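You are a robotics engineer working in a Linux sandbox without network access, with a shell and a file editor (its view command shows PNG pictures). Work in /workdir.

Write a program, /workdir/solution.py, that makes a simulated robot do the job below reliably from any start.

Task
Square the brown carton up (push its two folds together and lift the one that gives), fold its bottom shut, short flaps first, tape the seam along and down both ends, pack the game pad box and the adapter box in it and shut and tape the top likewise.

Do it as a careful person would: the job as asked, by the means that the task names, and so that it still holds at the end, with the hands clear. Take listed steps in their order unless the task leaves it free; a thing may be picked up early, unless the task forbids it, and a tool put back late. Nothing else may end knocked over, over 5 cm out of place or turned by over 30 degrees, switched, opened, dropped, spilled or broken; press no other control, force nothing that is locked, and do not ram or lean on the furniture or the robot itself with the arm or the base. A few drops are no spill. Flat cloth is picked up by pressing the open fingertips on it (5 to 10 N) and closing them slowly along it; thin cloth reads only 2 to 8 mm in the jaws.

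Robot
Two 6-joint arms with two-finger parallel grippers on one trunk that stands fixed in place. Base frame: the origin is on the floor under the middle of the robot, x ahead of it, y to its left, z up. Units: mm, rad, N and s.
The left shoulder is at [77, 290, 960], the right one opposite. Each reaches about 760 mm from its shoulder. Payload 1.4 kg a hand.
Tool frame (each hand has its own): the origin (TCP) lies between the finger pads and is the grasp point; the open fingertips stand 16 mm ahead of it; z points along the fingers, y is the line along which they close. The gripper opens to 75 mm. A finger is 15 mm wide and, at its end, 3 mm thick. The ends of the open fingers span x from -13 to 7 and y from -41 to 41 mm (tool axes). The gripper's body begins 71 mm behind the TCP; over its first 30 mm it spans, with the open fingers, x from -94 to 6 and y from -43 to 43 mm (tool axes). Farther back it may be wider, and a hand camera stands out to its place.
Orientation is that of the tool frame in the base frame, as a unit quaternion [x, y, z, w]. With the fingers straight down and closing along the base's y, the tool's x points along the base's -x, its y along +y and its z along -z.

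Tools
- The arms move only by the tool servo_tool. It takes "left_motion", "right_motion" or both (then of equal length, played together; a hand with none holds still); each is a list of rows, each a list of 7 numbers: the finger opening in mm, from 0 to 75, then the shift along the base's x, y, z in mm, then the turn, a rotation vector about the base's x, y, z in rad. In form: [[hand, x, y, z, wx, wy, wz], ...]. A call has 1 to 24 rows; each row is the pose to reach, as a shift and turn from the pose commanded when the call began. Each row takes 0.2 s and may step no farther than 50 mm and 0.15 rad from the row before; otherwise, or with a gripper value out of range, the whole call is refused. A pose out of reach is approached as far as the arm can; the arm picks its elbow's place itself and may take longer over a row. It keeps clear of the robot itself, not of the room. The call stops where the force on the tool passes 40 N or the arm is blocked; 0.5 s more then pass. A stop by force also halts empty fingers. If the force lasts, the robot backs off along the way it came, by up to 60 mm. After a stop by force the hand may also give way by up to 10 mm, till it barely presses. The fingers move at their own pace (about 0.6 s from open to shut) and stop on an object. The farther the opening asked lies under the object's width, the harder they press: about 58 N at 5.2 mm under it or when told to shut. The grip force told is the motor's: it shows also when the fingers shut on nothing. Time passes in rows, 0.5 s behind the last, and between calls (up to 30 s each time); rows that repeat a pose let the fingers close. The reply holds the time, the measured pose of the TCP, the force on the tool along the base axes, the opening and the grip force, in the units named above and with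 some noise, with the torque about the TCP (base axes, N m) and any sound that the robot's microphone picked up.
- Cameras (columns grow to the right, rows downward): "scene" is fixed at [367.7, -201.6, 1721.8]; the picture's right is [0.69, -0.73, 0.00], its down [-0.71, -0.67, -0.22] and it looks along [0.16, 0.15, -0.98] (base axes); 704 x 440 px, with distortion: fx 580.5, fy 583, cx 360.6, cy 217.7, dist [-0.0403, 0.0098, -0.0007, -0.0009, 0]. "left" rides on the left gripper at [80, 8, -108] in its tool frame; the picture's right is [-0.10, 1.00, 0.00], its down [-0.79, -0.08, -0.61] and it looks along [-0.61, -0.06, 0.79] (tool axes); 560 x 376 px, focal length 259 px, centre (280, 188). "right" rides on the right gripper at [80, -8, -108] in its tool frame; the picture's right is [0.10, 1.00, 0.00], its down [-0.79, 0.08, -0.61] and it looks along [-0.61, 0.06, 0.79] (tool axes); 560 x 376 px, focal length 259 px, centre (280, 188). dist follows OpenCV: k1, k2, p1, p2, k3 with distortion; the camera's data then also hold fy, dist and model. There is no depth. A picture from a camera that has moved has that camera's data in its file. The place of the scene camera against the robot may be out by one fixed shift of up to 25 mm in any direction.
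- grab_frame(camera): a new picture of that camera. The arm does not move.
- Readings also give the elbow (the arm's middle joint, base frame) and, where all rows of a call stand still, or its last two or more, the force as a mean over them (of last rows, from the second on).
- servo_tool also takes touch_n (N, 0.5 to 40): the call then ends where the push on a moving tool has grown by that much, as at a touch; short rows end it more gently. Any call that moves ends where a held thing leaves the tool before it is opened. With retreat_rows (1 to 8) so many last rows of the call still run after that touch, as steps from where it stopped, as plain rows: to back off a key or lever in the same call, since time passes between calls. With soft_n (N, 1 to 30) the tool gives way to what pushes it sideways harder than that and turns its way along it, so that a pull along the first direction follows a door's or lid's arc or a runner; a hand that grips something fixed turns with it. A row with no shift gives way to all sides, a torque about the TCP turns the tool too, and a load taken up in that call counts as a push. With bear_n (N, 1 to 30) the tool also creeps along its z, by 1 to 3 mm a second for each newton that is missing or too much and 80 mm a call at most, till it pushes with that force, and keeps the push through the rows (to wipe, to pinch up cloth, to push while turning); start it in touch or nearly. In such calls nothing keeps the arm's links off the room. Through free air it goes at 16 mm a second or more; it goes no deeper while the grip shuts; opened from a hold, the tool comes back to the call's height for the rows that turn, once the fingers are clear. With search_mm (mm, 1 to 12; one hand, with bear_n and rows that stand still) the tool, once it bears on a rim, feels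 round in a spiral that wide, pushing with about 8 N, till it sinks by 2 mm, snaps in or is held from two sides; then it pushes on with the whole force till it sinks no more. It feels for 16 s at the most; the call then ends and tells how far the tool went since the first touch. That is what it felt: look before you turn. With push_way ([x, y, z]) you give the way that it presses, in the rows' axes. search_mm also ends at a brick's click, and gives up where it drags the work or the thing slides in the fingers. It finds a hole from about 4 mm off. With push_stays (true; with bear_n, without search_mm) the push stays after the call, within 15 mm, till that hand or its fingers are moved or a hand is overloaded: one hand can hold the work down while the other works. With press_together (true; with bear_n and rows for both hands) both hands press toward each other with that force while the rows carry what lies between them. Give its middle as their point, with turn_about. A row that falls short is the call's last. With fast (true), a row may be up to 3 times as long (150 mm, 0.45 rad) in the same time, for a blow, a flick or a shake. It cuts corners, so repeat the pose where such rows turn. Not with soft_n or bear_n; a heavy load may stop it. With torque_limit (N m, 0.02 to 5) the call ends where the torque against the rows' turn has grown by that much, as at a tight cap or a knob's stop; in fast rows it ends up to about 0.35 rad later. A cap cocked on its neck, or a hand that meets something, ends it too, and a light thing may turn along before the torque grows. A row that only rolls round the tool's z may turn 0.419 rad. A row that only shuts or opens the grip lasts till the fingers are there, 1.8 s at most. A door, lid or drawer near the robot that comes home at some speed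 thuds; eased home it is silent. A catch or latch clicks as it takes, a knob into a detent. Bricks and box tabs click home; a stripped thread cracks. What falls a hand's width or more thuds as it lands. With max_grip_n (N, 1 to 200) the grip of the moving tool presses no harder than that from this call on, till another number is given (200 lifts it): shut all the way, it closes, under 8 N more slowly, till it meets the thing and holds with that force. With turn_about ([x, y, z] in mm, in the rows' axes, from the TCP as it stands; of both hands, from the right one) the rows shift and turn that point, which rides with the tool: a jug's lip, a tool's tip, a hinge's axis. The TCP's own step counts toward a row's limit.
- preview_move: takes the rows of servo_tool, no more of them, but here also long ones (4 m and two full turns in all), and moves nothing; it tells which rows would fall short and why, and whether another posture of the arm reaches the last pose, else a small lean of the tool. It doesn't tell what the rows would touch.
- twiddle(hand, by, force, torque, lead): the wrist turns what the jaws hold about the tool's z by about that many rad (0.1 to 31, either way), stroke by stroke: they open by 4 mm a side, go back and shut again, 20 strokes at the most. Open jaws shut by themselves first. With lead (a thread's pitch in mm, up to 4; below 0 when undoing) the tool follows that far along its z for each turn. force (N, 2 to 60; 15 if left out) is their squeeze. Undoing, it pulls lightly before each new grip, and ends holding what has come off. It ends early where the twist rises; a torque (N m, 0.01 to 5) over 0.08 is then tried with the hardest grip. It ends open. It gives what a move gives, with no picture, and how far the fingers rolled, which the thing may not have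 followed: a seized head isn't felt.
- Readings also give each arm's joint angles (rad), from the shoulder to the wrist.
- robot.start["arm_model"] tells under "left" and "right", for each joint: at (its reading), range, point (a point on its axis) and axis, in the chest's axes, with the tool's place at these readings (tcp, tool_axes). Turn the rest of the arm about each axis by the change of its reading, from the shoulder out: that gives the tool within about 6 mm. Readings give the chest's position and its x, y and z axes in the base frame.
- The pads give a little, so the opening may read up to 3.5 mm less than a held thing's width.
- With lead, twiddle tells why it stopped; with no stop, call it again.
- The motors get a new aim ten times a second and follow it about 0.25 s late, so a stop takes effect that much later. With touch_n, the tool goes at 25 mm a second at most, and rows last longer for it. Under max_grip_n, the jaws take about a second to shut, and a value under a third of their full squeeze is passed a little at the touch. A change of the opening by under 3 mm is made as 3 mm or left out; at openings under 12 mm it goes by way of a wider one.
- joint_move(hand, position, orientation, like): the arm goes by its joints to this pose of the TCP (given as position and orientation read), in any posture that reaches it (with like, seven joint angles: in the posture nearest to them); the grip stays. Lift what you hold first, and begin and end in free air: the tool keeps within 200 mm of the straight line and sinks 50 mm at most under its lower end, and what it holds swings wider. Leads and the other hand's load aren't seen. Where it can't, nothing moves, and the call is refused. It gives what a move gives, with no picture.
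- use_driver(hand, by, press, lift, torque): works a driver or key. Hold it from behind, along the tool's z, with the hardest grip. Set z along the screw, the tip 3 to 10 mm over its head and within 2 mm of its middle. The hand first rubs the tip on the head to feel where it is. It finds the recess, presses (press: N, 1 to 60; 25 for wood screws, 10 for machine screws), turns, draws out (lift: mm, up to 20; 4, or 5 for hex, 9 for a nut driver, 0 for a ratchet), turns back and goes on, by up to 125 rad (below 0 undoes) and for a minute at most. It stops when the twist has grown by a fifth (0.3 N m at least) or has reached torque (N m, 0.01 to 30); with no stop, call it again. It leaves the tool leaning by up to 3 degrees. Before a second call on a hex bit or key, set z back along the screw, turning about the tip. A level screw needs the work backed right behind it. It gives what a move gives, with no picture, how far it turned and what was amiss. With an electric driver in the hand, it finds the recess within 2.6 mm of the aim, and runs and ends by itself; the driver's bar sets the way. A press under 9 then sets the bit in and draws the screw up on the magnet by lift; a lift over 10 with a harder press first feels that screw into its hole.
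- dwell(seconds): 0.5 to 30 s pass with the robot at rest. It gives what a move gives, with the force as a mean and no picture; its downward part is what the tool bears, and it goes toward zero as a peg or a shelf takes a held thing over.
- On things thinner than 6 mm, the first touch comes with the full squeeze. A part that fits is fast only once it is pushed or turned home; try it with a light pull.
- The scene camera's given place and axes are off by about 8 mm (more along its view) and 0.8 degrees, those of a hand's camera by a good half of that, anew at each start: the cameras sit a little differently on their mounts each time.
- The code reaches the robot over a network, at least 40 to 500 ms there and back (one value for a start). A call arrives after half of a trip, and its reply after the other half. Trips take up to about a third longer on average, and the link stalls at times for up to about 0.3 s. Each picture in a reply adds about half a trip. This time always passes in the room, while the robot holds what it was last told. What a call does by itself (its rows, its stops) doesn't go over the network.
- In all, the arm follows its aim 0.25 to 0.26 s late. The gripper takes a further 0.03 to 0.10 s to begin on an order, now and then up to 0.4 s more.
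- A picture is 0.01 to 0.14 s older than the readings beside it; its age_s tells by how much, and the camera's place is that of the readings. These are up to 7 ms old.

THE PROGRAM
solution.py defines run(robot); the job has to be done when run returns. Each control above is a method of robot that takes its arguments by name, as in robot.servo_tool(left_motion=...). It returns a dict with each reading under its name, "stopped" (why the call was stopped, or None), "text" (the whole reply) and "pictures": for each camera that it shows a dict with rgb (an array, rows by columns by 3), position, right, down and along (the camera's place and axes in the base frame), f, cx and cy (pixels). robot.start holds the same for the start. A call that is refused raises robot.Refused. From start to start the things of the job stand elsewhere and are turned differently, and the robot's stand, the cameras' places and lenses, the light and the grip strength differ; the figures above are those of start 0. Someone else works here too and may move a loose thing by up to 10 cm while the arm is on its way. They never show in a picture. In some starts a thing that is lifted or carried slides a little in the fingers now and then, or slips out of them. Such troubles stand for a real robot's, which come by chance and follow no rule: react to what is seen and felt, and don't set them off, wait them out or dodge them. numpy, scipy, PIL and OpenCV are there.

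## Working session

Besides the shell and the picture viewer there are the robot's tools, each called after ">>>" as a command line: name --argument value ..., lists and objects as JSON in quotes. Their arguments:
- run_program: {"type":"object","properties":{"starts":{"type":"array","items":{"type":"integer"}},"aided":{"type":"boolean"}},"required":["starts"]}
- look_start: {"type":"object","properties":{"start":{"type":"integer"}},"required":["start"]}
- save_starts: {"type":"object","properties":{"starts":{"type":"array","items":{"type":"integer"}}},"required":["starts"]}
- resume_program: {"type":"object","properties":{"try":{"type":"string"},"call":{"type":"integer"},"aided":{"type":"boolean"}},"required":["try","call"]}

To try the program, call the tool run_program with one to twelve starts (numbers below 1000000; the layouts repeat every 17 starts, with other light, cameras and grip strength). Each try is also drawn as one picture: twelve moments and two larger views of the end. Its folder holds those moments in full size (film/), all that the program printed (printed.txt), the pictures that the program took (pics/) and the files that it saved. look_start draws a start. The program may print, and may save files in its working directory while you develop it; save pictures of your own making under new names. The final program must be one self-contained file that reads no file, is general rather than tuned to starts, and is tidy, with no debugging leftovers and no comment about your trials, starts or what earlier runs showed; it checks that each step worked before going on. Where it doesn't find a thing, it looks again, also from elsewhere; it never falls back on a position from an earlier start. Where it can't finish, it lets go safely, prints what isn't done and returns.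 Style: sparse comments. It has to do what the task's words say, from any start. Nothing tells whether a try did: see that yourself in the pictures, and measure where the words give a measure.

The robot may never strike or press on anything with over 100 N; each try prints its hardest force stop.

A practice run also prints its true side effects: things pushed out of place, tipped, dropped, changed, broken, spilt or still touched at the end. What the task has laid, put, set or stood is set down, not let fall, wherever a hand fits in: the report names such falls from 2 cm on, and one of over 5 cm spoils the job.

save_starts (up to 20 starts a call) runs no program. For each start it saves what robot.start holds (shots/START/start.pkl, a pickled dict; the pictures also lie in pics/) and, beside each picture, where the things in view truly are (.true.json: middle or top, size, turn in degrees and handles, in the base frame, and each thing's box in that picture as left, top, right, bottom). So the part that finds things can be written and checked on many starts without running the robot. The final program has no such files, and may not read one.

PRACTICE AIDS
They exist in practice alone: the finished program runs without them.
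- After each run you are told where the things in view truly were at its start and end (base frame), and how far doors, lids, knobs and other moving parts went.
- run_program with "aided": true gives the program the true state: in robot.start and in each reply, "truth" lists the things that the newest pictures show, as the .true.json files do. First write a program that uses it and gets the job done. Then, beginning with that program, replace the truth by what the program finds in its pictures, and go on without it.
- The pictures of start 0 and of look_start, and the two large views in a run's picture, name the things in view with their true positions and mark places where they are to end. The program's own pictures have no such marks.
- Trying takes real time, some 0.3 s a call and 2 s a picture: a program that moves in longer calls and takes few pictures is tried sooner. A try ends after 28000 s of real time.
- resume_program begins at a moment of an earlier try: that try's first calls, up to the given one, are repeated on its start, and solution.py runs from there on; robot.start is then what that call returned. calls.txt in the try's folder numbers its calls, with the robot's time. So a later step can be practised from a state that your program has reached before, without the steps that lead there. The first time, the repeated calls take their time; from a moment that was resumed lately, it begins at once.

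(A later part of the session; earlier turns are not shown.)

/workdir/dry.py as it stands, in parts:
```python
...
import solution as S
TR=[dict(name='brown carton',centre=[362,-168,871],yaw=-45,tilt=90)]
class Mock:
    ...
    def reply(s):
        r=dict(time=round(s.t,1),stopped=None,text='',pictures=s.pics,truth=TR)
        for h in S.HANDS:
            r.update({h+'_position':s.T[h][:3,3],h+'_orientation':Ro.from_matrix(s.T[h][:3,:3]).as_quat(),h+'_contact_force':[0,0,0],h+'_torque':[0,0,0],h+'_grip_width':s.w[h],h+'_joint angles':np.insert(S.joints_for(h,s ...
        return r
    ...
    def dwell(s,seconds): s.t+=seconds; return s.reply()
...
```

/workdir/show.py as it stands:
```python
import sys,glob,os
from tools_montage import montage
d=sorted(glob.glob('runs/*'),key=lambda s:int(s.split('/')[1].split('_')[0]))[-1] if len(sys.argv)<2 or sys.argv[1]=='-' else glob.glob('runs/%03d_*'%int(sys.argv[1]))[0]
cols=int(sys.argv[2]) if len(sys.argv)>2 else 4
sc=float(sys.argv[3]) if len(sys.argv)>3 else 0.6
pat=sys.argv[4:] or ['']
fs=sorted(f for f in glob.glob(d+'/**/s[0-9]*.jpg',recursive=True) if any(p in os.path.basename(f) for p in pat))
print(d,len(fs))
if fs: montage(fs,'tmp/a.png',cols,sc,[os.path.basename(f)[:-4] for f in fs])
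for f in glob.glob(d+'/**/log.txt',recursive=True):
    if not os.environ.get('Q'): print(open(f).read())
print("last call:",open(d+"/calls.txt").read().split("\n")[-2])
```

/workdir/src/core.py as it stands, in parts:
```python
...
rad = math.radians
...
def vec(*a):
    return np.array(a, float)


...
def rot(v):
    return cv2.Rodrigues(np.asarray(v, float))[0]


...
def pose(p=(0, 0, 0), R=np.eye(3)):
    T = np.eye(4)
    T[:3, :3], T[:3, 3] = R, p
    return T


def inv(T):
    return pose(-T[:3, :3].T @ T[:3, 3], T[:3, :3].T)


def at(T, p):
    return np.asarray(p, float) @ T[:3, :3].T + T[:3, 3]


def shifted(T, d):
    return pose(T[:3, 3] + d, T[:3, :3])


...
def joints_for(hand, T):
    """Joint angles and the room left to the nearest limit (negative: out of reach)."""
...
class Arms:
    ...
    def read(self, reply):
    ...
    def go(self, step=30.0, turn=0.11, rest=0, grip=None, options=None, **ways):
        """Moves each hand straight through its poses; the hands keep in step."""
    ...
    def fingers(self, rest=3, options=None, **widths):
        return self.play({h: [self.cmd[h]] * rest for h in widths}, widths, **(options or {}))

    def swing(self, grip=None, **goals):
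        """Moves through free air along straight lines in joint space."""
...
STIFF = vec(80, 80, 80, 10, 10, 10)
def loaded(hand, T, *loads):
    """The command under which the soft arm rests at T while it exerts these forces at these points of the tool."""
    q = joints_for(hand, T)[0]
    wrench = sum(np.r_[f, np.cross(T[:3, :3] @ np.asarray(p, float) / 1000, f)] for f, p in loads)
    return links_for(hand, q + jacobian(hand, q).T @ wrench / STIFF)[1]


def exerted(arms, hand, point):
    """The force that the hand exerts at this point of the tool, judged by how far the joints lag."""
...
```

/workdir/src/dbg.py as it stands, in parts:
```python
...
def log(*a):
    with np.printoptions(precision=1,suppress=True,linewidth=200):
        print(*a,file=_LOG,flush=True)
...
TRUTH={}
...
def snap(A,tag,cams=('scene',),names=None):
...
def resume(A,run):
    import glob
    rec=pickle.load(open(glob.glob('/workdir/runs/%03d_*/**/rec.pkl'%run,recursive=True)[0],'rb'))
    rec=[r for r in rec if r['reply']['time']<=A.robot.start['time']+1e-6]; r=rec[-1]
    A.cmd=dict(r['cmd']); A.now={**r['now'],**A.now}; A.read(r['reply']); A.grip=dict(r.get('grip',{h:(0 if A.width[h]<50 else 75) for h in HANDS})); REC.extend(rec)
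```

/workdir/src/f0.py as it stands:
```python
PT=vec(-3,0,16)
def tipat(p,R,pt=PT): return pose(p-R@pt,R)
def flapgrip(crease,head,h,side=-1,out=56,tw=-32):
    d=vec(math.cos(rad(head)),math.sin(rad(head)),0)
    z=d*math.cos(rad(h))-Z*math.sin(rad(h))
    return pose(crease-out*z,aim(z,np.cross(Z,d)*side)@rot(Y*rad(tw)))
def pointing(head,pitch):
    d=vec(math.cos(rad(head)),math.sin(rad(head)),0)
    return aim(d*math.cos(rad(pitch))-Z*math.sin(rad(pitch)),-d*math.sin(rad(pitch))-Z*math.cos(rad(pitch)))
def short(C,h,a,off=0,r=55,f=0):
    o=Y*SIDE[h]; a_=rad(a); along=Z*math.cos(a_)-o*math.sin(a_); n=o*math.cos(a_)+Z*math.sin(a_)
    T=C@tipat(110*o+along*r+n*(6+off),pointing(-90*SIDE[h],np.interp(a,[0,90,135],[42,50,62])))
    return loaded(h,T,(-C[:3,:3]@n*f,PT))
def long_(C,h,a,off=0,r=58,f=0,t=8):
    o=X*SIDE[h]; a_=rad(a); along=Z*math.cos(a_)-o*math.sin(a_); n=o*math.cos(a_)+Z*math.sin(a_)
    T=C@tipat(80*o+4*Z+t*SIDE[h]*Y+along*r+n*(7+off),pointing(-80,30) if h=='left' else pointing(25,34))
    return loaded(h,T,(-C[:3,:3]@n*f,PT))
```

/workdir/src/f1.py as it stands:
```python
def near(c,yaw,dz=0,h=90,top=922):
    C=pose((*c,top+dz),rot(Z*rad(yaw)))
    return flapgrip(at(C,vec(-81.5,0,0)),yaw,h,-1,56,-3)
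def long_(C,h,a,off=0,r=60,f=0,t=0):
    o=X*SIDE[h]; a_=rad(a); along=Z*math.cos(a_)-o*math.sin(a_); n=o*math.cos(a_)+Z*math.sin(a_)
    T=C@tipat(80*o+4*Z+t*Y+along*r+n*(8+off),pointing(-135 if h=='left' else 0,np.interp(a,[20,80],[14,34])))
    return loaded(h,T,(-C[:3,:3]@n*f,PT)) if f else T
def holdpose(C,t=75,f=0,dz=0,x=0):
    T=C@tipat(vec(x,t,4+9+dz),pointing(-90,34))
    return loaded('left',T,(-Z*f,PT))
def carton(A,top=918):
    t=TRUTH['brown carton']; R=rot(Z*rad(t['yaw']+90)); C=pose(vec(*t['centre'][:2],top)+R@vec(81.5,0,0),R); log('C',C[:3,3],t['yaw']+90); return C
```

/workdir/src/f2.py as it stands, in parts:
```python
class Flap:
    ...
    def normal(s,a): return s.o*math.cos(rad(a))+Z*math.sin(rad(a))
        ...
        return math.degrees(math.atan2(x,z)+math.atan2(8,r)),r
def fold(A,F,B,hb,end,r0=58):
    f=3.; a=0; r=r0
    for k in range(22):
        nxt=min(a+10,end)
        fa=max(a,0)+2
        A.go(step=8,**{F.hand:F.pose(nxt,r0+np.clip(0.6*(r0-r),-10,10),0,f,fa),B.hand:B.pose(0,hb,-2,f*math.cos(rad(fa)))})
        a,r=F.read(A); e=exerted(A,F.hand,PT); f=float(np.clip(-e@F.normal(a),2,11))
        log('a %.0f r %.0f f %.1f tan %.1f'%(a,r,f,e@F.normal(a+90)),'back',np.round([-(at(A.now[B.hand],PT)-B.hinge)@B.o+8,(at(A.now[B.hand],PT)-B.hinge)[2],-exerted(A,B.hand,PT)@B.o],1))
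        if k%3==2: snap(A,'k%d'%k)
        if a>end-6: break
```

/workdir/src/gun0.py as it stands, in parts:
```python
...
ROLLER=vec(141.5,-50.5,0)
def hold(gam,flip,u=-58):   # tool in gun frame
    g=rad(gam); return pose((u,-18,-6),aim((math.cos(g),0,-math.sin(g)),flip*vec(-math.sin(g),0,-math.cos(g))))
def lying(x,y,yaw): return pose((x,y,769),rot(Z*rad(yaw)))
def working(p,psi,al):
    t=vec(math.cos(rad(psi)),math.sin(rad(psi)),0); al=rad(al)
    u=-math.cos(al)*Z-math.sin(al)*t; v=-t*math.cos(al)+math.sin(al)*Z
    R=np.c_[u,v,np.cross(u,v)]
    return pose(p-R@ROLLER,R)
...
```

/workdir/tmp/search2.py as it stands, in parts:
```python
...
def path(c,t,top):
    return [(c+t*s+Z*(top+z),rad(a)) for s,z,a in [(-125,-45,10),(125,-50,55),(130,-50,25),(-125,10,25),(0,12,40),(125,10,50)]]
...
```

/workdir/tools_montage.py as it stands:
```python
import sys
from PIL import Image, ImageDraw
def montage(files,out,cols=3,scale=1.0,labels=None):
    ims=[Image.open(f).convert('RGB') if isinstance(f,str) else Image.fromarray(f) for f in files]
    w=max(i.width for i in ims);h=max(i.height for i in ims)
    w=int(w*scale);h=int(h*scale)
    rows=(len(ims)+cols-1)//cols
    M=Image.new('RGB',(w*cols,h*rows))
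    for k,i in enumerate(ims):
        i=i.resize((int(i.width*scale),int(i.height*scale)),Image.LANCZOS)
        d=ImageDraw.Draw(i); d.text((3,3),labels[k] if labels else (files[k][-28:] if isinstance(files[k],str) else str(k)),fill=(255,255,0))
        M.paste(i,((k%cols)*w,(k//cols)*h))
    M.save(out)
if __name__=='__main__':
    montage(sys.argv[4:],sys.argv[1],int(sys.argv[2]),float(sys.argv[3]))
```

View /workdir/tmp/a.png

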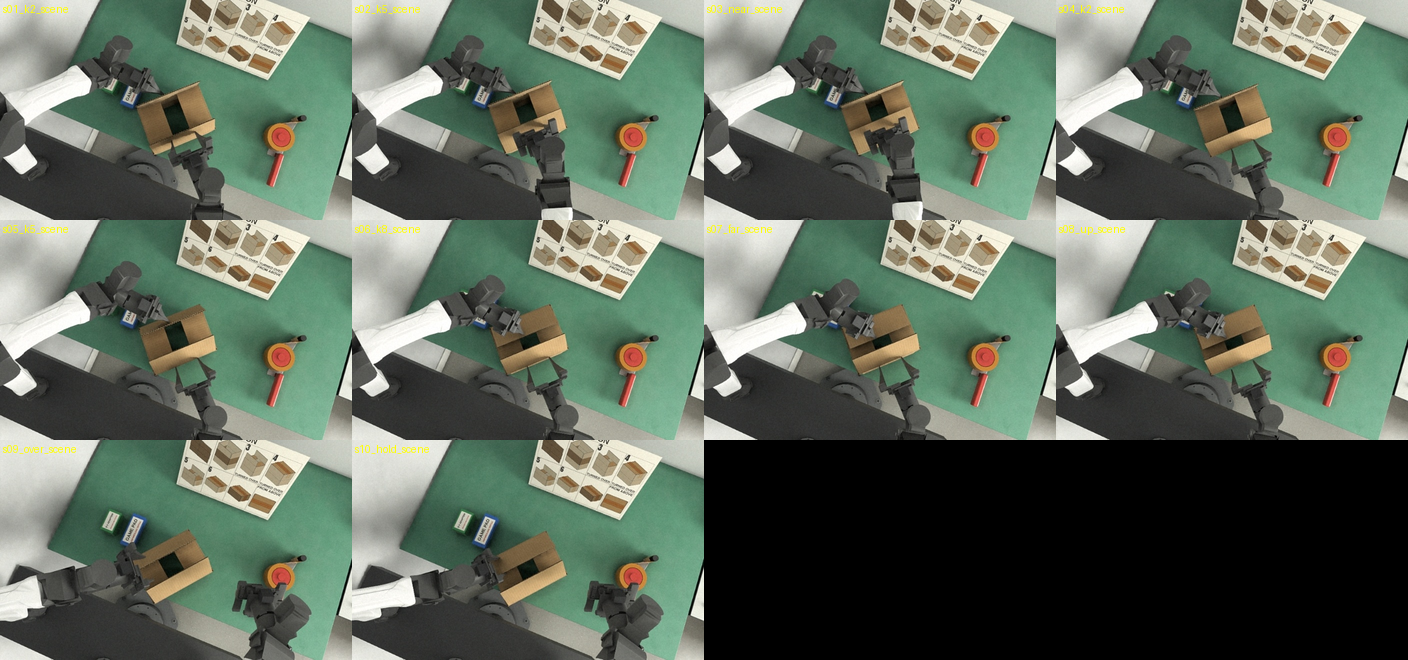

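```bash
cd /workdir
cat src/e2.py src/e3.py
```

```text
def tip(p,R,y=0.0,z=16.0):
    return pose(np.asarray(p,float)-R@vec(-3,y,z),R)
def lean(b):
    return aim((0,math.sin(rad(b)),-math.cos(rad(b))),-X)
ROLLER=vec(141.5,-50.5,0)
def hold(gam,flip,u=-58):   # tool in gun frame
    g=rad(gam); return pose((u,-18,-6),aim((math.cos(g),0,-math.sin(g)),flip*vec(-math.sin(g),0,-math.cos(g))))
def lying(x,y,yaw): return pose((x,y,769),rot(Z*rad(yaw)))
def working(p,psi,al):
    t=vec(math.cos(rad(psi)),math.sin(rad(psi)),0); al=rad(al)
    u=-math.cos(al)*Z-math.sin(al)*t; v=-t*math.cos(al)+math.sin(al)*Z
    R=np.c_[u,v,np.cross(u,v)]
    return pose(p-R@ROLLER,R)
def look(eye,target,h='left',floor=775):
    k=SIDE[h]; Rc=np.c_[(-0.10*k,1.0,0),(-0.79,-0.08*k,-0.61),(-0.61,-0.06*k,0.79)]
    u_,_,vt=np.linalg.svd(Rc); Rc=u_@vt
    a=unit(np.asarray(target,float)-eye); best=None
    for sp in range(0,360,15):
      for off in (0,0.2,0.35):
        d=rot(a*rad(sp))@unit(np.cross(a,vec(.1,.2,1))); r=np.cross(d,a)
        R=rot(off*r)@np.c_[r,d,a]@Rc.T; T=pose(eye-R@vec(80,8*k,-108),R)
        m=min(joints_for(h,T)[1],0.3,(at(T,vec(0,0,16))[2]-floor)/100,(at(T,vec(-44,0,-110))[2]-floor-45)/100)+off*0.05
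        if best is None or m>best[0]: best=(m,T)
    if best[0]<0.03: log('LOOK',best[0])
    return best[1]
G=('red tape gun',)
def run(robot):
    A=Arms(robot)
    g0=lying(460,-494,0); H1=hold(90,1)
    T=g0@H1
    A.swing(right=shifted(T,Z*90),grip={'right':55}); A.go(right=T,step=12,rest=2); st(A,'at',['right'])
    A.fingers(right=0); st(A,'grip',['right']); snap(A,'grip',('right',),G)
    A.go(right=shifted(T,Z*50),step=8,rest=3); st(A,'lift',['right']); log(A.reply['right_torque']); snap(A,'lift',('right','scene'),G)
    g1=lying(430,-500,52); T=g1@H1; reach('right',[T])
    A.go(right=[shifted(T,Z*50),T],step=10,rest=2); A.fingers(right=55); A.go(right=shifted(T,Z*90)); snap(A,'park',('right',),G)
    t=TRUTH['red tape gun']; g1=lying(*t['centre'][:2],t['yaw'])
    H2=hold(70,-1); T=g1@H2; reach('right',[T,shifted(T,Z*90)])
    A.swing(right=shifted(T,Z*90)); A.go(right=T,step=12,rest=2); A.fingers(right=0); st(A,'grip2',['right'])
    A.go(right=shifted(T,Z*120),step=10,rest=3); st(A,'lift',['right']); log(A.reply['right_torque']); snap(A,'lift2',('right','scene'),G)
    psi=150; t=vec(math.cos(rad(psi)),math.sin(rad(psi)),0); p0=vec(490,-260,764)
    W=lambda s,z,al: working(p0+t*s+Z*z,psi,al)@H2
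    reach('right',[W(0,150,30),W(0,0,30),W(120,0,30),W(120,60,-20)])
    A.swing(right=W(0,150,30)); A.go(right=W(0,50,30),rest=3); st(A,'work',['right']); log(A.reply['right_torque'])
    E=look(vec(570,0,850),vec(450,-230,790)); reach('left',[E])
    A.swing(left=shifted(E,Z*100)); A.go(left=E,rest=2)
    snap(A,'work',('left','scene','right'),G); log(TRUTH['red tape gun'],working(p0+Z*50,psi,30)[:3,3],(A.now['right']@inv(H2))[:3,3])

    for z in (10,0,-10,-20):
        A.go(right=W(0,z,30),step=5,rest=2); st(A,f'z{z}',['right'])
    snap(A,'down',('left','right'),G); log(TRUTH['red tape gun'])
    for s in (30,60,90,120):
        A.go(right=W(s,-20,30),step=8,rest=2); st(A,f's{s}',['right'])
    snap(A,'rolled',('left','right','scene'),G)
    A.go(right=W(120,30,30),step=5,rest=2); st(A,'up',['right'])
    snap(A,'up',('left','right'),G)
def run(robot):
    A=Arms(robot); resume(A,11)
    H2=hold(70,-1); Hi=inv(H2)
    psi=160; t=vec(math.cos(rad(psi)),math.sin(rad(psi)),0); p0=vec(470,-62,762)
    def W(s,z,al,f=0,pull=0):
        T=working(p0+t*s+Z*z,psi,al)@H2; reach('right',[T],str((s,z,al)))
        return loaded('right',T,(4.6*Z,at(Hi,vec(8,-8,0))),(-f*Z+pull*t,at(Hi,ROLLER)))
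    def rep(tag):
        Gp=A.now['right']@Hi; p=at(Gp,ROLLER)-p0
        log(tag,'roller s,n,z',vec(p@t,p@np.cross(Z,t),p[2]),'al %.1f roll %.1f'%(math.degrees(math.atan2(-Gp[:3,0]@t,-Gp[2,0])),math.degrees(math.asin(Gp[2,2]))),'F',A.force['right'],A.reply['stopped'])
    def mv(*a,step=6,rest=2,**k):
        A.go(right=W(*a,**k),step=step,turn=0.05,rest=rest); rep(str(a))
    A.swing(left=pose((400,250,1000),aim(-Z,-X)))
    mv(0,40,35,step=20)
    for al in (35,0,-25,60):
        mv(0,30,al,step=15); mv(0,0,al); mv(0,0,al,14,rest=10); mv(60,0,al,14,step=4); mv(60,0,al); mv(60,30,al)
        snap(A,'up',('scene',),G)
```

```bash
cd /workdir && cat >> src/f2.py <<'E'
def straddle(C,t=75,f=0,dz=0,x=0,pitch=52):
    return loaded('left',C@tipat(vec(x,t,4+9+dz),pointing(-90,pitch)),(-Z*f,PT))
def fetch(A):
    g0=lying(460,-494,0); H1=hold(90,1); T=g0@H1
    A.swing(right=shifted(T,Z*90),grip={'right':55}); A.go(right=T,step=12,rest=2); A.fingers(right=0)
    U=lying(430,-500,52)@H1
    A.go(right=[shifted(T,Z*50),shifted(U,Z*50),U],step=10,rest=2); A.fingers(right=55); A.go(right=shifted(U,Z*90)); snap(A,'park',('right',),G)
    t=TRUTH['red tape gun']; T=lying(*t['centre'][:2],t['yaw'])@hold(70,-1)
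    A.swing(right=shifted(T,Z*90)); A.go(right=T,step=12,rest=2); A.fingers(right=0)
    A.go(right=shifted(T,Z*150),step=14)
H2=hold(70,-1); Hi=inv(H2)
def gun(C,s,z,al,f=vec(0,0,0),x=0):
    psi=90+math.degrees(math.atan2(C[1,0],C[0,0]))
    T=working(at(C,vec(x,s,z+7)),psi,al)@H2
    return loaded('right',T,(4.6*Z,at(Hi,vec(8,-8,0))),(C[:3,:3]@np.asarray(f,float),at(Hi,ROLLER)))
def grep(A,C,tag):
    Gp=inv(C)@A.now['right']@Hi; p=at(Gp,ROLLER)-7*Z
    log(tag,'roller',p,'al %.0f roll %.0f'%(math.degrees(math.atan2(-Gp[1,0],-Gp[2,0])),math.degrees(math.asin(Gp[2,2]))),'F',-A.force['right']@C[:3,:3],'L',at(inv(C),at(A.now['left'],PT)),A.reply['stopped'] or '')
E
cat > src/e11.py <<'E'
def run(robot):
    A=Arms(robot); resume(A,26)
    C=pose((392.6,-86.4,918),rot(Z*rad(44)))
    L=Flap(C,'left',X,80,4,-135,([0,70],[20,34])); R=Flap(C,'right',-X,80,4,0,([18,46],[14,36])); RB=Flap(C,'right',-X,80,4,0,([0,1],[24,24]))
    A.go(step=8,left=L.pose(0,24,2),right=R.pose(0,58,4))
    fold(A,R,L,24,93); robot.dwell(seconds=5); snap(A,'near')
    A.go(step=10,right=[R.pose(60,55,5),R.pose(35,45,15),RB.pose(0,10,15),RB.pose(0,-6,0)],left=[L.pose(0,24,8),L.pose(0,58,6)])
    fold(A,L,RB,-6,93); robot.dwell(seconds=5); snap(A,'far')
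    A.go(step=10,left=[L.pose(60,58,10),L.pose(35,60,30)],right=RB.pose(0,20,30)); snap(A,'up')
    C=carton(A)
    A.swing(left=straddle(C,dz=85),grip={'left':75},right=tipat(vec(380,-330,1000),pointing(20,50))); snap(A,'over')
    for dz,f in ((45,3),(30,8),(15,12),(0,15)):
        A.go(left=straddle(C,dz=dz,f=f),step=6,rest=1); log(at(inv(C),at(A.now['left'],PT)),exerted(A,'left',PT))
    A.go(left=straddle(C,f=14),rest=3,grip={'left':50}); snap(A,'hold')
    fetch(A)
    A.swing(right=gun(C,-190,40,20)); grep(A,C,'ready'); snap(A,'ready',('scene','left','right'))
E
./mk.sh src/core.py src/dbg.py src/gun0.py src/f0.py src/f1.py src/f2.py src/e11.py; sed -i "s/^TR=\[/TR=[dict(name='red tape gun',centre=[430,-500,769],yaw=52),/; s/centre=\[362,-168,871\]/centre=[335,-144,871]/" dry.py; python3 dry.py 26 83
```

```text
dry run done: 33 calls, t=226
```

>>> resume_program --try "026_start15" --call 83 --aided true

```text
start 15: the program ran to its end; ended at 239 s after 54 calls; force stops 0; side effects: carton back bottom is still touched; tape gun is still touched; picture: runs/030_start15/film.png
truly, at the start (base frame, mm): brown carton middle [440.0, -85.0, 742.0], turned -90.0 degrees; game pad box middle [450.0, 125.0, 760.0], turned -90.0 degrees; brown carton inside top [395.0, -85.0, 823.0], turned -90.0 degrees; adapter box middle [450.0, 220.0, 765.0], turned -90.0 degrees; red tape gun middle [460.0, -494.0, 769.0], turned 0.0 degrees; brown carton right bottom flap middle [353.0, -275.0, 745.0], turned to -0.0 degrees (shut 90.0, open 0.0); brown carton back bottom flap middle [349.0, -245.0, 751.0], turned to 0.0 degrees (shut 90.0, open 0.0); brown carton left bottom flap middle [353.0, -55.0, 748.0], turned to 0.0 degrees (shut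 90.0, open 0.0); brown carton left wall middle [440.0, -55.0, 748.0], turned to 2.0 degrees (shut 90.0, open 0.0); brown carton front bottom flap middle [349.0, -85.0, 742.0], turned to 0.0 degrees (shut 90.0, open 0.0); brown carton back wall middle [440.0, -245.0, 751.0], turned to 178.0 degrees (shut 90.0, open 0.0); brown carton left top flap middle [527.0, -55.0, 748.0], turned to 0.0 degrees (shut 90.0, open 0.0); brown carton front top flap middle [531.0, -85.0, 742.0], turned to 0.0 degrees (shut 90.0, open 0.0); brown carton back top flap middle [531.0, -245.0, 751.0], turned to 0.0 degrees (shut 90.0, open 0.0)
truly, at the end (base frame, mm): brown carton middle [332.0, -147.0, 871.0], turned -46.0 degrees; game pad box middle [450.0, 125.0, 760.0], turned -90.0 degrees; brown carton inside top [391.0, -91.0, 916.0], turned -46.0 degrees; adapter box middle [450.0, 220.0, 765.0], turned -90.0 degrees; brown carton left bottom flap middle [343.0, -43.0, 918.0], turned to 90.4 degrees (shut 90.0, open 0.0); brown carton left wall middle [316.0, -12.0, 871.0], turned to 87.6 degrees (shut 90.0, open 0.0); red tape gun middle [522.0, -223.0, 1117.0], turned -41.0 degrees; brown carton back bottom flap middle [425.0, -67.0, 922.0], turned to 90.3 degrees (shut 90.0, open 0.0); brown carton front bottom flap middle [333.0, -147.0, 963.0], turned to 1.4 degrees (shut 90.0, open 0.0); brown carton back wall middle [454.0, -39.0, 871.0], turned to 92.4 degrees (shut 90.0, open 0.0); brown carton left top flap middle [316.0, -13.0, 784.0], turned to 1.1 degrees (shut 90.0, open 0.0); brown carton right bottom flap middle [444.0, -143.0, 917.0], turned to 91.9 degrees (shut 90.0, open 0.0); brown carton front top flap middle [333.0, -146.0, 780.0], turned to 2.8 degrees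 (shut 90.0, open 0.0); brown carton right wall middle [471.0, -174.0, 871.0], turned to 87.6 degrees (shut 90.0, open 0.0)
truly, parts that move: brown carton right bottom flap turns from 90 (shut) to 0 (open) degrees: -0 at the start, -0 to 92.1 on the way, 91.9 at the end; brown carton back bottom flap turns from 90 (shut) to 0 (open) degrees: 0 at the start, -0.3 to 90.3 on the way, 90.3 at the end; brown carton left bottom flap turns from 90 (shut) to 0 (open) degrees: 0 at the start, 0 to 90.4 on the way, 90.4 at the end; brown carton left wall turns from 90 (shut) to 0 (open) degrees: 2 at the start, 2 to 89.2 on the way, 87.6 at the end; brown carton front bottom flap turns from 90 (shut) to 0 (open) degrees: 0 at the start, 0 to 12.8 on the way, 1.4 at the end; brown carton back wall turns from 90 (shut) to 0 (open) degrees: 178 at the start, 90.8 to 178 on the way, 92.4 at the end; brown carton left top flap turns from 90 (shut) to 0 (open) degrees: 0 at the start, 0 to 1.1 on the way, 1.1 at the end; brown carton front top flap turns from 90 (shut) to 0 (open) degrees: 0 at the start, -7.6 to 6.1 on the way, 2.8 at the end
```

```bash
cd /workdir && python3 show.py - 4 0.5 near far over hold ready | grep -v " k[0-9]"
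```

```text
runs/030_start15 7
a 10 r 59 f 2.6 tan 0.4 back [ 5.7 22.1  2.2]
a 20 r 59 f 2.8 tan 0.0 back [ 0.3 22.2  2.7]
a 30 r 47 f 3.8 tan 1.0 back [-2.9 22.4  3.4]
a 42 r 38 f 4.6 tan 3.0 back [-8.6 22.2  4.9]
a 81 r 20 f 2.0 tan 5.8 back [-11.4  22.5   5.4]
a 103 r 48 f 6.5 tan 13.4 back [-40.7  21.5   6.7]
   near bB=11.1 fB=1.7 fT=-7.6 lB=90.1 lW=87.6 rB=92 rW=87.6 ncarton[372, -110, 871] y-48.0 t90
a 14 r 56 f 2.3 tan 0.6 back [ 4.1 -2.8  1.8]
a 17 r 55 f 3.6 tan 0.4 back [ 3.9 -3.1  1.2]
a 21 r 56 f 4.5 tan 0.5 back [ 3.5 -2.9  3.8]
a 24 r 56 f 6.2 tan 0.3 back [ 3.8 -2.8  3.9]
a 27 r 56 f 7.7 tan 0.4 back [ 3.6 -2.5  6.4]
a 31 r 53 f 9.1 tan 1.0 back [ 4.2 -2.1  6.3]
a 42 r 52 f 8.6 tan 2.7 back [ 4.2 -2.   7.1]
a 58 r 45 f 7.3 tan 4.2 back [ 4.9 -2.6  2. ]
a 73 r 45 f 7.0 tan 4.6 back [ 3.7 -2.6  4.1]
a 92 r 64 f 5.0 tan 1.8 back [ 3.5 -2.9  2.6]
   far bB=87.1 lB=90.1 lW=87.6 rB=91.9 rW=87.6 ncarton[333, -146, 871] y-46.0 t90
   up bB=49.8 lB=90.1 lW=87.6 rB=91.9 rW=87.6 ncarton[333, -146, 871] y-46.0 t90
C [391.6 -89.4 918. ] 44.0
   over bB=49.8 lB=90.1 lW=87.6 rB=91.9 rW=87.6 ncarton[333, -146, 871] y-46.0 t90
[ 1.9 84.5 47.6] [ 0.2 -0.6 -1.5]
[ 1.9 92.4 20.7] [-0.4  0.3 -3.7]
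[ 0.7 94.4  3.4] [-0.7  0.7 -7.1]
[ 2.6 92.9  1. ] [  0.9  -1.6 -15.4]
   hold bB=90.3 lB=90.4 lW=87.6 rB=91.9 rW=87.6 ncarton[331, -148, 871] y-46.0 t90
   park bB=90.3 fT=3.1 lB=90.4 lW=87.6 rB=91.9 rW=87.6 tapegun[428, -499, 769] y51.0 t0
ready roller [   2.8 -192.5   42.9] al 20 roll -1 F [-4.5  2.   0.5] L [ 8.8 91.7  1.3] 
   ready bB=90.3 fT=2.8 lB=90.4 lW=87.6 rB=91.9 rW=87.6 ncarton[332, -147, 871] y-46.0 t90

last call: 137 239.0 s grab_frame
```

View /workdir/tmp/a.png

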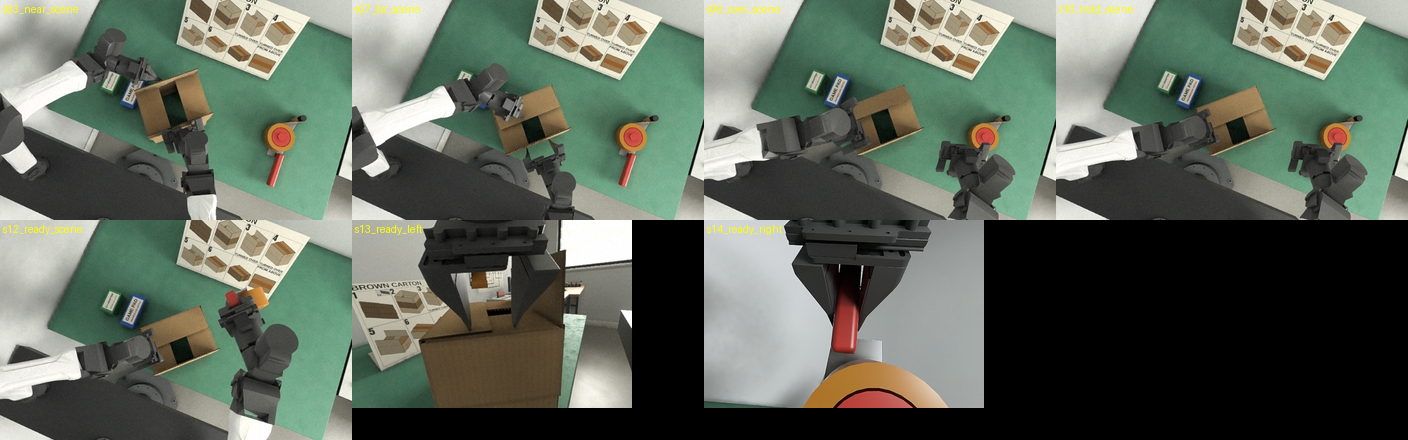

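```bash
cd /workdir && python3 - <<'E'
s=open('src/f2.py').read()
a=s.index('def fold('); b=s.index('def straddle')
s=s[:a]+'''def capped(f,most): return f*min(1,most/max(np.linalg.norm(f),1e-6))
def fold(A,F,B,hb,end,r0=58):
    axis=np.cross(F.o,Z); f=-F.o*3.5; g=-B.o*3.5; a=-4; home=F.hinge.copy(); Bp=B.pose(0,hb,-1)
    for k in range(24):
        nxt=min(a+10,end)
        A.go(step=8,**{F.hand:loaded(F.hand,F.pose(nxt,r0),(f,PT)),B.hand:loaded(B.hand,Bp,(g,PT))})
        give=(at(A.now[B.hand],PT)-at(Bp,PT))@B.o
        F.hinge=home-F.o*(max(give,-4)+0.9*max(-f@F.o,0))
        a,r=F.read(A); e=exerted(A,F.hand,PT); g=exerted(A,B.hand,PT)
        log('a %.0f r %.0f f %.1f tan %.1f t %.1f'%(a,r,-e@F.normal(a),e@F.normal(a+90),e@axis),'give %.0f h %.0f g %.1f'%(give,(at(A.now[B.hand],PT)-B.hinge)[2],-g@B.o))
        f=capped(rot(axis*rad(min(10,end-a)*0.7*(a>12)))@(e-0.5*axis*(e@axis)),11); g=capped(g-0.5*axis*(g@axis),11)
        if k%3==2: snap(A,'k%d'%k)
        if a>end-6: break
    F.hinge=home
'''+s[b:]
open('src/f2.py','w').write(s)
s=open('src/e11.py').read()
a=s.index('    for dz,f in'); b=s.index('    fetch(A)')
s=s[:a]+'''    f=vec(0,0,0)
    for dz in (52,42,32,22,12,4,-2):
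        A.go(left=loaded('left',straddle(C,dz=dz),(f,PT)),step=6); e=exerted(A,'left',PT); log(at(inv(C),at(A.now['left'],PT)),e); f=capped(e*vec(.5,.5,1)-Z*1,16)
    A.go(left=straddle(C,f=14),rest=3,grip={'left':50}); snap(A,'hold'); log(at(inv(C),at(A.now['left'],PT)))
'''+s[b:]
s=s.replace("24,93)","24,88)").replace("-6,93)","-6,88)")
open('src/e11.py','w').write(s)
E
./mk.sh src/core.py src/dbg.py src/gun0.py src/f0.py src/f1.py src/f2.py src/e11.py; python3 - <<'E'
import numpy as np
o=np.array([-1,0,0.]);Z=np.array([0,0,1.]);ax=np.cross(o,Z)
import cv2
print(cv2.Rodrigues(ax*0.5)[0]@(-o))
E
```

```text
[ 0.87758256  0.         -0.47942554]
```

>>> resume_program --try "026_start15" --call 83 --aided true

```text
start 15: the program ran to its end; ended at 239 s after 58 calls; force stops 0; side effects: carton left is still touched; carton left bottom is still touched; tape gun is still touched; carton back bottom is still touched; picture: runs/031_start15/film.png
truly, at the start (base frame, mm): brown carton middle [440.0, -85.0, 742.0], turned -90.0 degrees; game pad box middle [450.0, 125.0, 760.0], turned -90.0 degrees; brown carton inside top [395.0, -85.0, 823.0], turned -90.0 degrees; adapter box middle [450.0, 220.0, 765.0], turned -90.0 degrees; red tape gun middle [460.0, -494.0, 769.0], turned 0.0 degrees; brown carton right bottom flap middle [353.0, -275.0, 745.0], turned to -0.0 degrees (shut 90.0, open 0.0); brown carton back bottom flap middle [349.0, -245.0, 751.0], turned to 0.0 degrees (shut 90.0, open 0.0); brown carton left bottom flap middle [353.0, -55.0, 748.0], turned to 0.0 degrees (shut 90.0, open 0.0); brown carton left wall middle [440.0, -55.0, 748.0], turned to 2.0 degrees (shut 90.0, open 0.0); brown carton front bottom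 flap middle [349.0, -85.0, 742.0], turned to 0.0 degrees (shut 90.0, open 0.0); brown carton back wall middle [440.0, -245.0, 751.0], turned to 178.0 degrees (shut 90.0, open 0.0); brown carton left top flap middle [527.0, -55.0, 748.0], turned to 0.0 degrees (shut 90.0, open 0.0); brown carton front top flap middle [531.0, -85.0, 742.0], turned to 0.0 degrees (shut 90.0, open 0.0); brown carton back top flap middle [531.0, -245.0, 751.0], turned to 0.0 degrees (shut 90.0, open 0.0)
truly, at the end (base frame, mm): brown carton middle [270.0, -291.0, 874.0], turned -11.0 degrees; game pad box middle [450.0, 125.0, 760.0], turned -90.0 degrees; brown carton inside top [280.0, -211.0, 920.0], turned -11.0 degrees; adapter box middle [450.0, 220.0, 765.0], turned -90.0 degrees; brown carton left bottom flap middle [206.0, -195.0, 901.0], turned to 109.4 degrees (shut 90.0, open 0.0); red tape gun middle [424.0, -323.0, 1116.0], turned -35.0 degrees; brown carton back bottom flap middle [283.0, -132.0, 967.0], turned to 3.2 degrees (shut 90.0, open 0.0); brown carton back wall middle [293.0, -129.0, 877.0], turned to 87.7 degrees (shut 90.0, open 0.0); brown carton left wall middle [172.0, -190.0, 864.0], turned to 92.3 degrees (shut 90.0, open 0.0); brown carton front bottom flap middle [266.0, -264.0, 955.0], turned to 42.4 degrees (shut 90.0, open 0.0); brown carton back top flap middle [302.0, -131.0, 786.0], turned to 1.9 degrees (shut 90.0, open 0.0); brown carton left top flap middle [182.0, -190.0, 777.0], turned to 1.1 degrees (shut 90.0, open 0.0); brown carton right bottom flap middle [346.0, -225.0, 928.0], turned to 91.5 degrees (shut 90.0, open 0.0); brown carton right wall middle [391.0, -231.0, 887.0], turned to 92.3 degrees (shut 90.0, open 0.0)
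truly, parts that move: brown carton right bottom flap turns from 90 (shut) to 0 (open) degrees: -0 at the start, -0 to 92.3 on the way, 91.5 at the end; brown carton back bottom flap turns from 90 (shut) to 0 (open) degrees: 0 at the start, -0.7 to 12.7 on the way, 3.2 at the end; brown carton left bottom flap turns from 90 (shut) to 0 (open) degrees: 0 at the start, 0 to 109.4 on the way, 109.4 at the end; brown carton left wall turns from 90 (shut) to 0 (open) degrees: 2 at the start, 2 to 92.3 on the way, 92.3 at the end; brown carton front bottom flap turns from 90 (shut) to 0 (open) degrees: 0 at the start, 0 to 90.4 on the way, 42.4 at the end; brown carton back wall turns from 90 (shut) to 0 (open) degrees: 178 at the start, 87.7 to 178 on the way, 87.7 at the end; brown carton left top flap turns from 90 (shut) to 0 (open) degrees: 0 at the start, 0 to 1.1 on the way, 1.1 at the end; brown carton front top flap turns from 90 (shut) to 0 (open) degrees: 0 at the start, 0 to 4.6 on the way, 1.2 at the end
```

```bash
cd /workdir && python3 show.py - 4 0.5 near far over hold ready | sed 's/lB=9[0-9.]* //; s/rB=9[0-9.]* //; s/[lr]W=8[0-9.]* //g'
```

```text
runs/031_start15 7
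a 8 r 61 f 3.1 tan 0.2 t -0.2 give -6 h 25 g 2.4
a 14 r 61 f 5.3 tan -0.1 t -0.3 give -0 h 24 g 2.2
a 19 r 60 f 6.8 tan -0.9 t -0.4 give 3 h 24 g 2.7
   k2 bB=5.3 bT=3.3 fB=13.5 ncarton[338, -139, 871] y-46.0 t90
a 23 r 30 f 4.2 tan 1.0 t -0.1 give 7 h 24 g 3.8
a 29 r 40 f 6.6 tan 2.2 t -0.1 give 11 h 23 g 5.6
a 39 r 55 f 6.8 tan 2.6 t 0.1 give 10 h 23 g 7.1
   k5 bB=11.4 fB=27.8 ncarton[347, -129, 871] y-46.0 t90
a 49 r 56 f 8.3 tan 3.5 t 0.1 give 8 h 23 g 8.4
a 62 r 56 f 9.5 tan 5.7 t 0.3 give 2 h 25 g 8.6
a 76 r 62 f 7.2 tan 5.7 t 0.3 give -6 h 27 g 7.8
   k8 bB=10.9 fB=77 ncarton[336, -139, 871] y-45.0 t88
a 83 r 69 f 3.5 tan 0.8 t 0.3 give -35 h 24 g 1.6
   near bB=1.6 fB=79.2 ncarton[315, -170, 871] y-39.0 t90
a 24 r 60 f 0.0 tan 0.4 t -0.1 give -14 h 20 g 2.2
a 38 r 59 f -0.5 tan 0.3 t -0.3 give -12 h 14 g -2.4
a 46 r 59 f -0.1 tan 0.1 t -0.3 give -5 h 3 g -4.0
   k2 fB=90.4 ncarton[262, -216, 871] y-43.0 t90
a 54 r 59 f 0.5 tan -0.1 t 0.2 give -4 h 3 g -0.4
a 64 r 58 f 0.7 tan -0.1 t 0.2 give -4 h 2 g 0.6
a 75 r 56 f 1.0 tan 0.2 t 0.6 give -4 h 1 g 1.0
   k5 fB=90.4 ncarton[261, -217, 871] y-43.0 t90
a 87 r 57 f 0.7 tan 0.3 t 0.5 give -3 h -1 g -1.7
   far fB=90.4 ncarton[261, -217, 871] y-43.0 t90
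   up fB=71.8 ncarton[237, -242, 871] y-47.0 t90
C [ 296.6 -186.4  918. ] 43.0
   over fB=51.7 lW=91.1 rW=91.1 ncarton[285, -298, 868] y0.0 t77
[ 0.3 74.7 63.6] [-0.2  0.1  0.4]
[-1.5 73.8 55.6] [-0.   0.2 -0.5]
[ 0.6 76.8 43.2] [ 0.3 -0.1 -1.3]
[-0.5 77.7 33.4] [ 0.7 -0.4 -2.3]
[ 3.3 83.8 12.6] [ 0.4 -0.4 -1.2]
[ 2.5 81.2  7.7] [ 0.3 -0.3 -0.5]
[ 2. 79.  4.] [ 0.   0.  -0.1]
   hold bB=2.2 fB=51.8 lB=105.5 lW=92.3 rW=92.3 ncarton[270, -291, 874] y-11.0 t89
[ 2.  96.4 -8.7]
   park bB=2.5 bT=2 fB=51.8 lB=106.9 lW=92.3 rW=92.3 tapegun[430, -496, 769] y49.0 t0
ready roller [  -0.1 -191.8   42.2] al 20 roll -0 F [0.4 1.4 1.8] L [  1.4  97.3 -10.3] 
   ready bB=3.2 bT=1.9 fB=42.4 lB=109.4 lW=92.3 rW=92.3 ncarton[270, -291, 874] y-11.0 t89

last call: 141 239.2 s grab_frame
```

View /workdir/tmp/a.png

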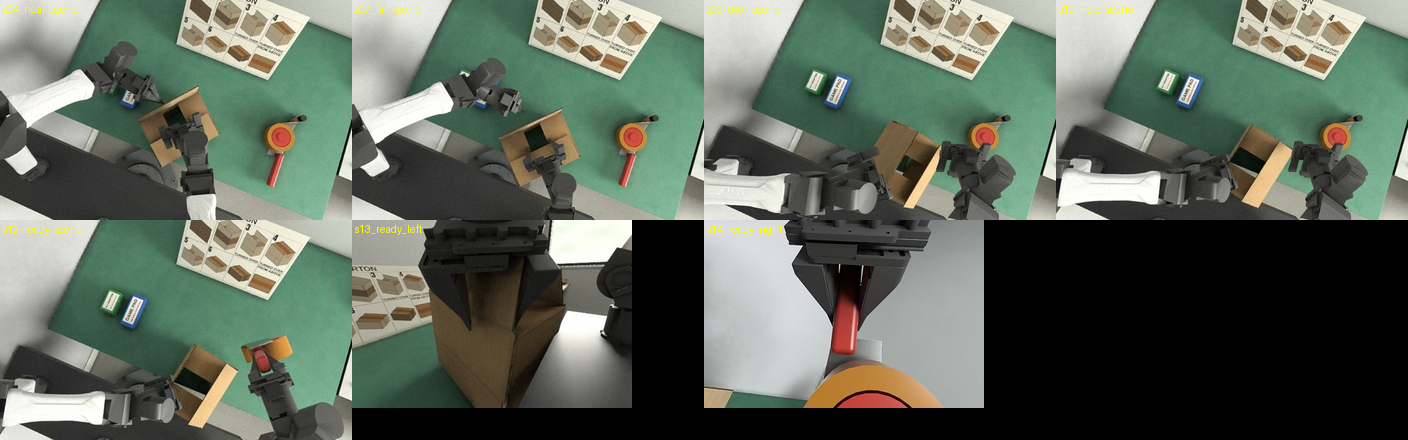

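```bash
cd /workdir && cat src/core.py src/f0.py > tmp/lib.py && cat > tmp/r1.py <<'E'
import sys,pickle,glob; sys.path.insert(0,'tmp')
from lib import *
np.set_printoptions(precision=2,suppress=True,linewidth=200)
C=pose((392.6,-86.4,922),rot(Z*rad(44)))
for run in (29,31):
  rec=pickle.load(open(glob.glob('runs/%03d_*/rec.pkl'%run)[0],'rb'))
  rec=[r for r in rec if r['reply']['time']>151.5][:9]
  for r in rec:
    h='right'; f=lambda T:(at(inv(C),at(T,PT))+vec(80,0,0))[[0,2]].round(0)
    qc=joints_for(h,r['cmd'][h])[0]
    print(run,r['reply']['time'],'cmd',f(r['cmd'][h]),'now',f(r['now'][h]),'q',r['q'][h],'tau',(qc-r['q'][h])*STIFF,'F',(np.array(r['reply'][h+'_contact_force'])@C[:3,:3]).round(1),np.array(r['reply'][h+'_torque']))
E
python3 tmp/r1.py
```

```text
29 153.1 cmd [-12.  58.] now [-12.  58.] q [ 0.21 -0.78  2.91 -0.35  1.03 -0.11] tau [-0.19 -0.11  0.35 -0.07 -0.07 -0.01] F [1.1 0.7 1.8] [-0.04  0.03 -0.06]
29 154.2 cmd [ 5. 65.] now [ 2. 59.] q [ 0.26 -0.7   2.9  -0.43  1.07 -0.1 ] tau [-0.52  0.74 -0.62 -0.28 -0.11  0.  ] F [-3.4  0.1 -1.4] [-0.05 -0.05  0.02]
29 155.2 cmd [15. 62.] now [12. 57.] q [ 0.29 -0.63  2.86 -0.45  1.1  -0.1 ] tau [ 0.06  0.63 -1.3   0.02 -0.01 -0.04] F [-8.2 -0.6 -1.3] [-0.11 -0.15  0.11]
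29 156.2 cmd [25. 57.] now [20. 52.] q [ 0.34 -0.56  2.69 -0.17  1.17 -0.15] tau [ 0.69  1.05 -1.17 -0.09  0.06 -0.02] F [-6.7 -0.2  3.7] [0.03 0.06 0.1 ]
29 157.3 cmd [35. 49.] now [29. 47.] q [ 0.4  -0.44  2.5   0.07  1.24 -0.19] tau [ 0.7   1.19 -0.44 -0.19  0.07 -0.02] F [-6.9 -0.3 -1. ] [ 0.09 -0.08  0.17]
29 158.3 cmd [40. 36.] now [38. 43.] q [ 0.44 -0.34  2.38  0.19  1.3  -0.19] tau [ 0.37  1.84  0.28 -0.17  0.05 -0.08] F [-6.9  0.5  4.2] [-0.07 -0.11 -0.06]
29 159.5 cmd [38. 17.] now [44. 36.] q [ 0.45 -0.3   2.38  0.16  1.31 -0.19] tau [ 0.31  2.35  1.67  0.04  0.06 -0.05] F [-6.3  1.1  6. ] [-0.11 -0.11 -0.12]
29 161.0 cmd [30. -7.] now [49. 21.] q [ 0.46 -0.26  2.4   0.11  1.32 -0.19] tau [-0.01  2.09  2.26  0.52  0.07  0.04] F [-4.3  1.3  5.3] [-0.25 -0.16 -0.09]
29 164.7 cmd [-21.  15.] now [-21.  15.] q [ 0.18 -0.67  3.05 -0.58  1.   -0.13] tau [-0.26  0.07  0.16 -0.05 -0.04  0.01] F [0.1 1.  1.1] [-0.01  0.01 -0.02]
31 153.1 cmd [-12.  58.] now [-12.  58.] q [ 0.23 -0.78  2.84 -0.2   1.05 -0.15] tau [-0.25 -0.01  0.46 -0.12 -0.05  0.02] F [ 1.3 -1.   2.3] [ 0.    0.08 -0.02]
31 154.2 cmd [ 2. 68.] now [-1. 61.] q [ 0.27 -0.72  2.83 -0.27  1.08 -0.14] tau [-0.39  0.4  -0.52 -0.24 -0.08  0.04] F [-2.7  0.1 -2. ] [-0.03 -0.03  0.02]
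31 155.2 cmd [12. 65.] now [10. 61.] q [ 0.29 -0.65  2.81 -0.33  1.1  -0.13] tau [ 0.41  0.44 -0.7  -0.09  0.04  0.01] F [-4.1  1.3 -2.2] [ 0.03 -0.14 -0.01]
31 156.2 cmd [21. 56.] now [20. 60.] q [ 0.33 -0.59  2.72 -0.22  1.15 -0.15] tau [ 0.64  1.12 -0.48  0.09  0.09  0.01] F [-5.8 -1.1  0.5] [ 0.12 -0.05  0.1 ]
31 157.3 cmd [27. 45.] now [17. 31.] q [ 0.37 -0.5   2.65 -0.07  1.21 -0.15] tau [ 0.51  0.5  -1.62 -0.35 -0.03 -0.08] F [-6.5  0.5  0.1] [ 0.08 -0.05  0.06]
31 158.5 cmd [43. 60.] now [28. 39.] q [ 0.39 -0.45  2.57 -0.02  1.24 -0.17] tau [ 0.91  0.53 -1.61 -0.7  -0.05 -0.02] F [-8.1 -0.5  1.7] [0.03 0.01 0.01]
31 159.5 cmd [58. 62.] now [44. 48.] q [ 0.42 -0.37  2.45  0.06  1.28 -0.18] tau [ 1.1   0.88 -1.22 -0.62 -0.08 -0.01] F [-9.3 -0.7 -0.2] [ 0.07 -0.07 -0.01]
31 160.7 cmd [67. 52.] now [51. 43.] q [ 0.45 -0.28  2.34  0.17  1.32 -0.19] tau [ 0.85  1.42 -0.65 -0.7  -0.12 -0.  ] F [-10.1  -0.1   0.9] [-0.05  0.07  0.  ]
31 161.7 cmd [68. 36.] now [55. 33.] q [ 0.46 -0.25  2.35  0.15  1.34 -0.18] tau [ 0.4   1.86  0.44 -0.73 -0.25  0.01] F [-7.4 -2.3  5.4] [-0.07  0.16  0.13]
```

```bash
cd /workdir && python3 - <<'E'
s=open('src/f2.py').read()
a=s.index('def fold('); b=s.index('def straddle')
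s=s[:a]+'''def fold(A,F,B,hb,end,r0=58,f0=6.):
    f=0.7*f0; a=-4; r=r0; home=F.hinge.copy(); Bp=B.pose(0,hb,-1)
    for k in range(24):
        nxt=min(a+11,end); fa=max(a,0)+3; H=f*math.cos(rad(fa))
        A.go(step=8,**{F.hand:F.pose(nxt,r0+np.clip(0.5*(r0-r),-8,8),0,f,fa),B.hand:B.pose(0,hb,-1,max(H-0.25*f*math.sin(rad(fa)),0))})
        give=(at(A.now[B.hand],PT)-at(Bp,PT))@B.o
        F.hinge=home-F.o*(max(give,-4)+0.9*H)
        a,r=F.read(A); e=exerted(A,F.hand,PT); f=float(np.clip(-e@F.normal(a),0.8*f0,1.5*f0))
        log('a %.0f r %.0f f %.1f tan %.1f'%(a,r,-e@F.normal(a),e@F.normal(a+90)),'give %.0f h %.0f'%(give,(at(A.now[B.hand],PT)-B.hinge)[2]))
        if k%3==2: snap(A,'k%d'%k)
        if a>end-7: break
    F.hinge=home
'''+s[b:]
open('src/f2.py','w').write(s)
s=open('src/e11.py').read()
s=s.replace("([18,46],[14,36])","([18,70],[76,66])").replace("    A.go(step=8,left=L.pose(0,24,2),right=R.pose(0,58,4))","    A.go(left=L.pose(0,24,10),right=R.pose(0,58,25)); A.go(step=8,left=L.pose(0,24,2),right=R.pose(0,58,8))")
s=s.replace("    fetch(A)\n","    if TRUTH['brown carton front bottom flap']['now']<80 or TRUTH['brown carton back bottom flap']['now']<80: return\n    fetch(A)\n")
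open('src/e11.py','w').write(s)
E
./mk.sh src/core.py src/dbg.py src/gun0.py src/f0.py src/f1.py src/f2.py src/e11.py; sed -i "s/^TR=\[/TR=[dict(name='brown carton front bottom flap',now=90),dict(name='brown carton back bottom flap',now=90),/" dry.py;  python3 dry.py 26 83
```

```text
dry run done: 33 calls, t=224
```

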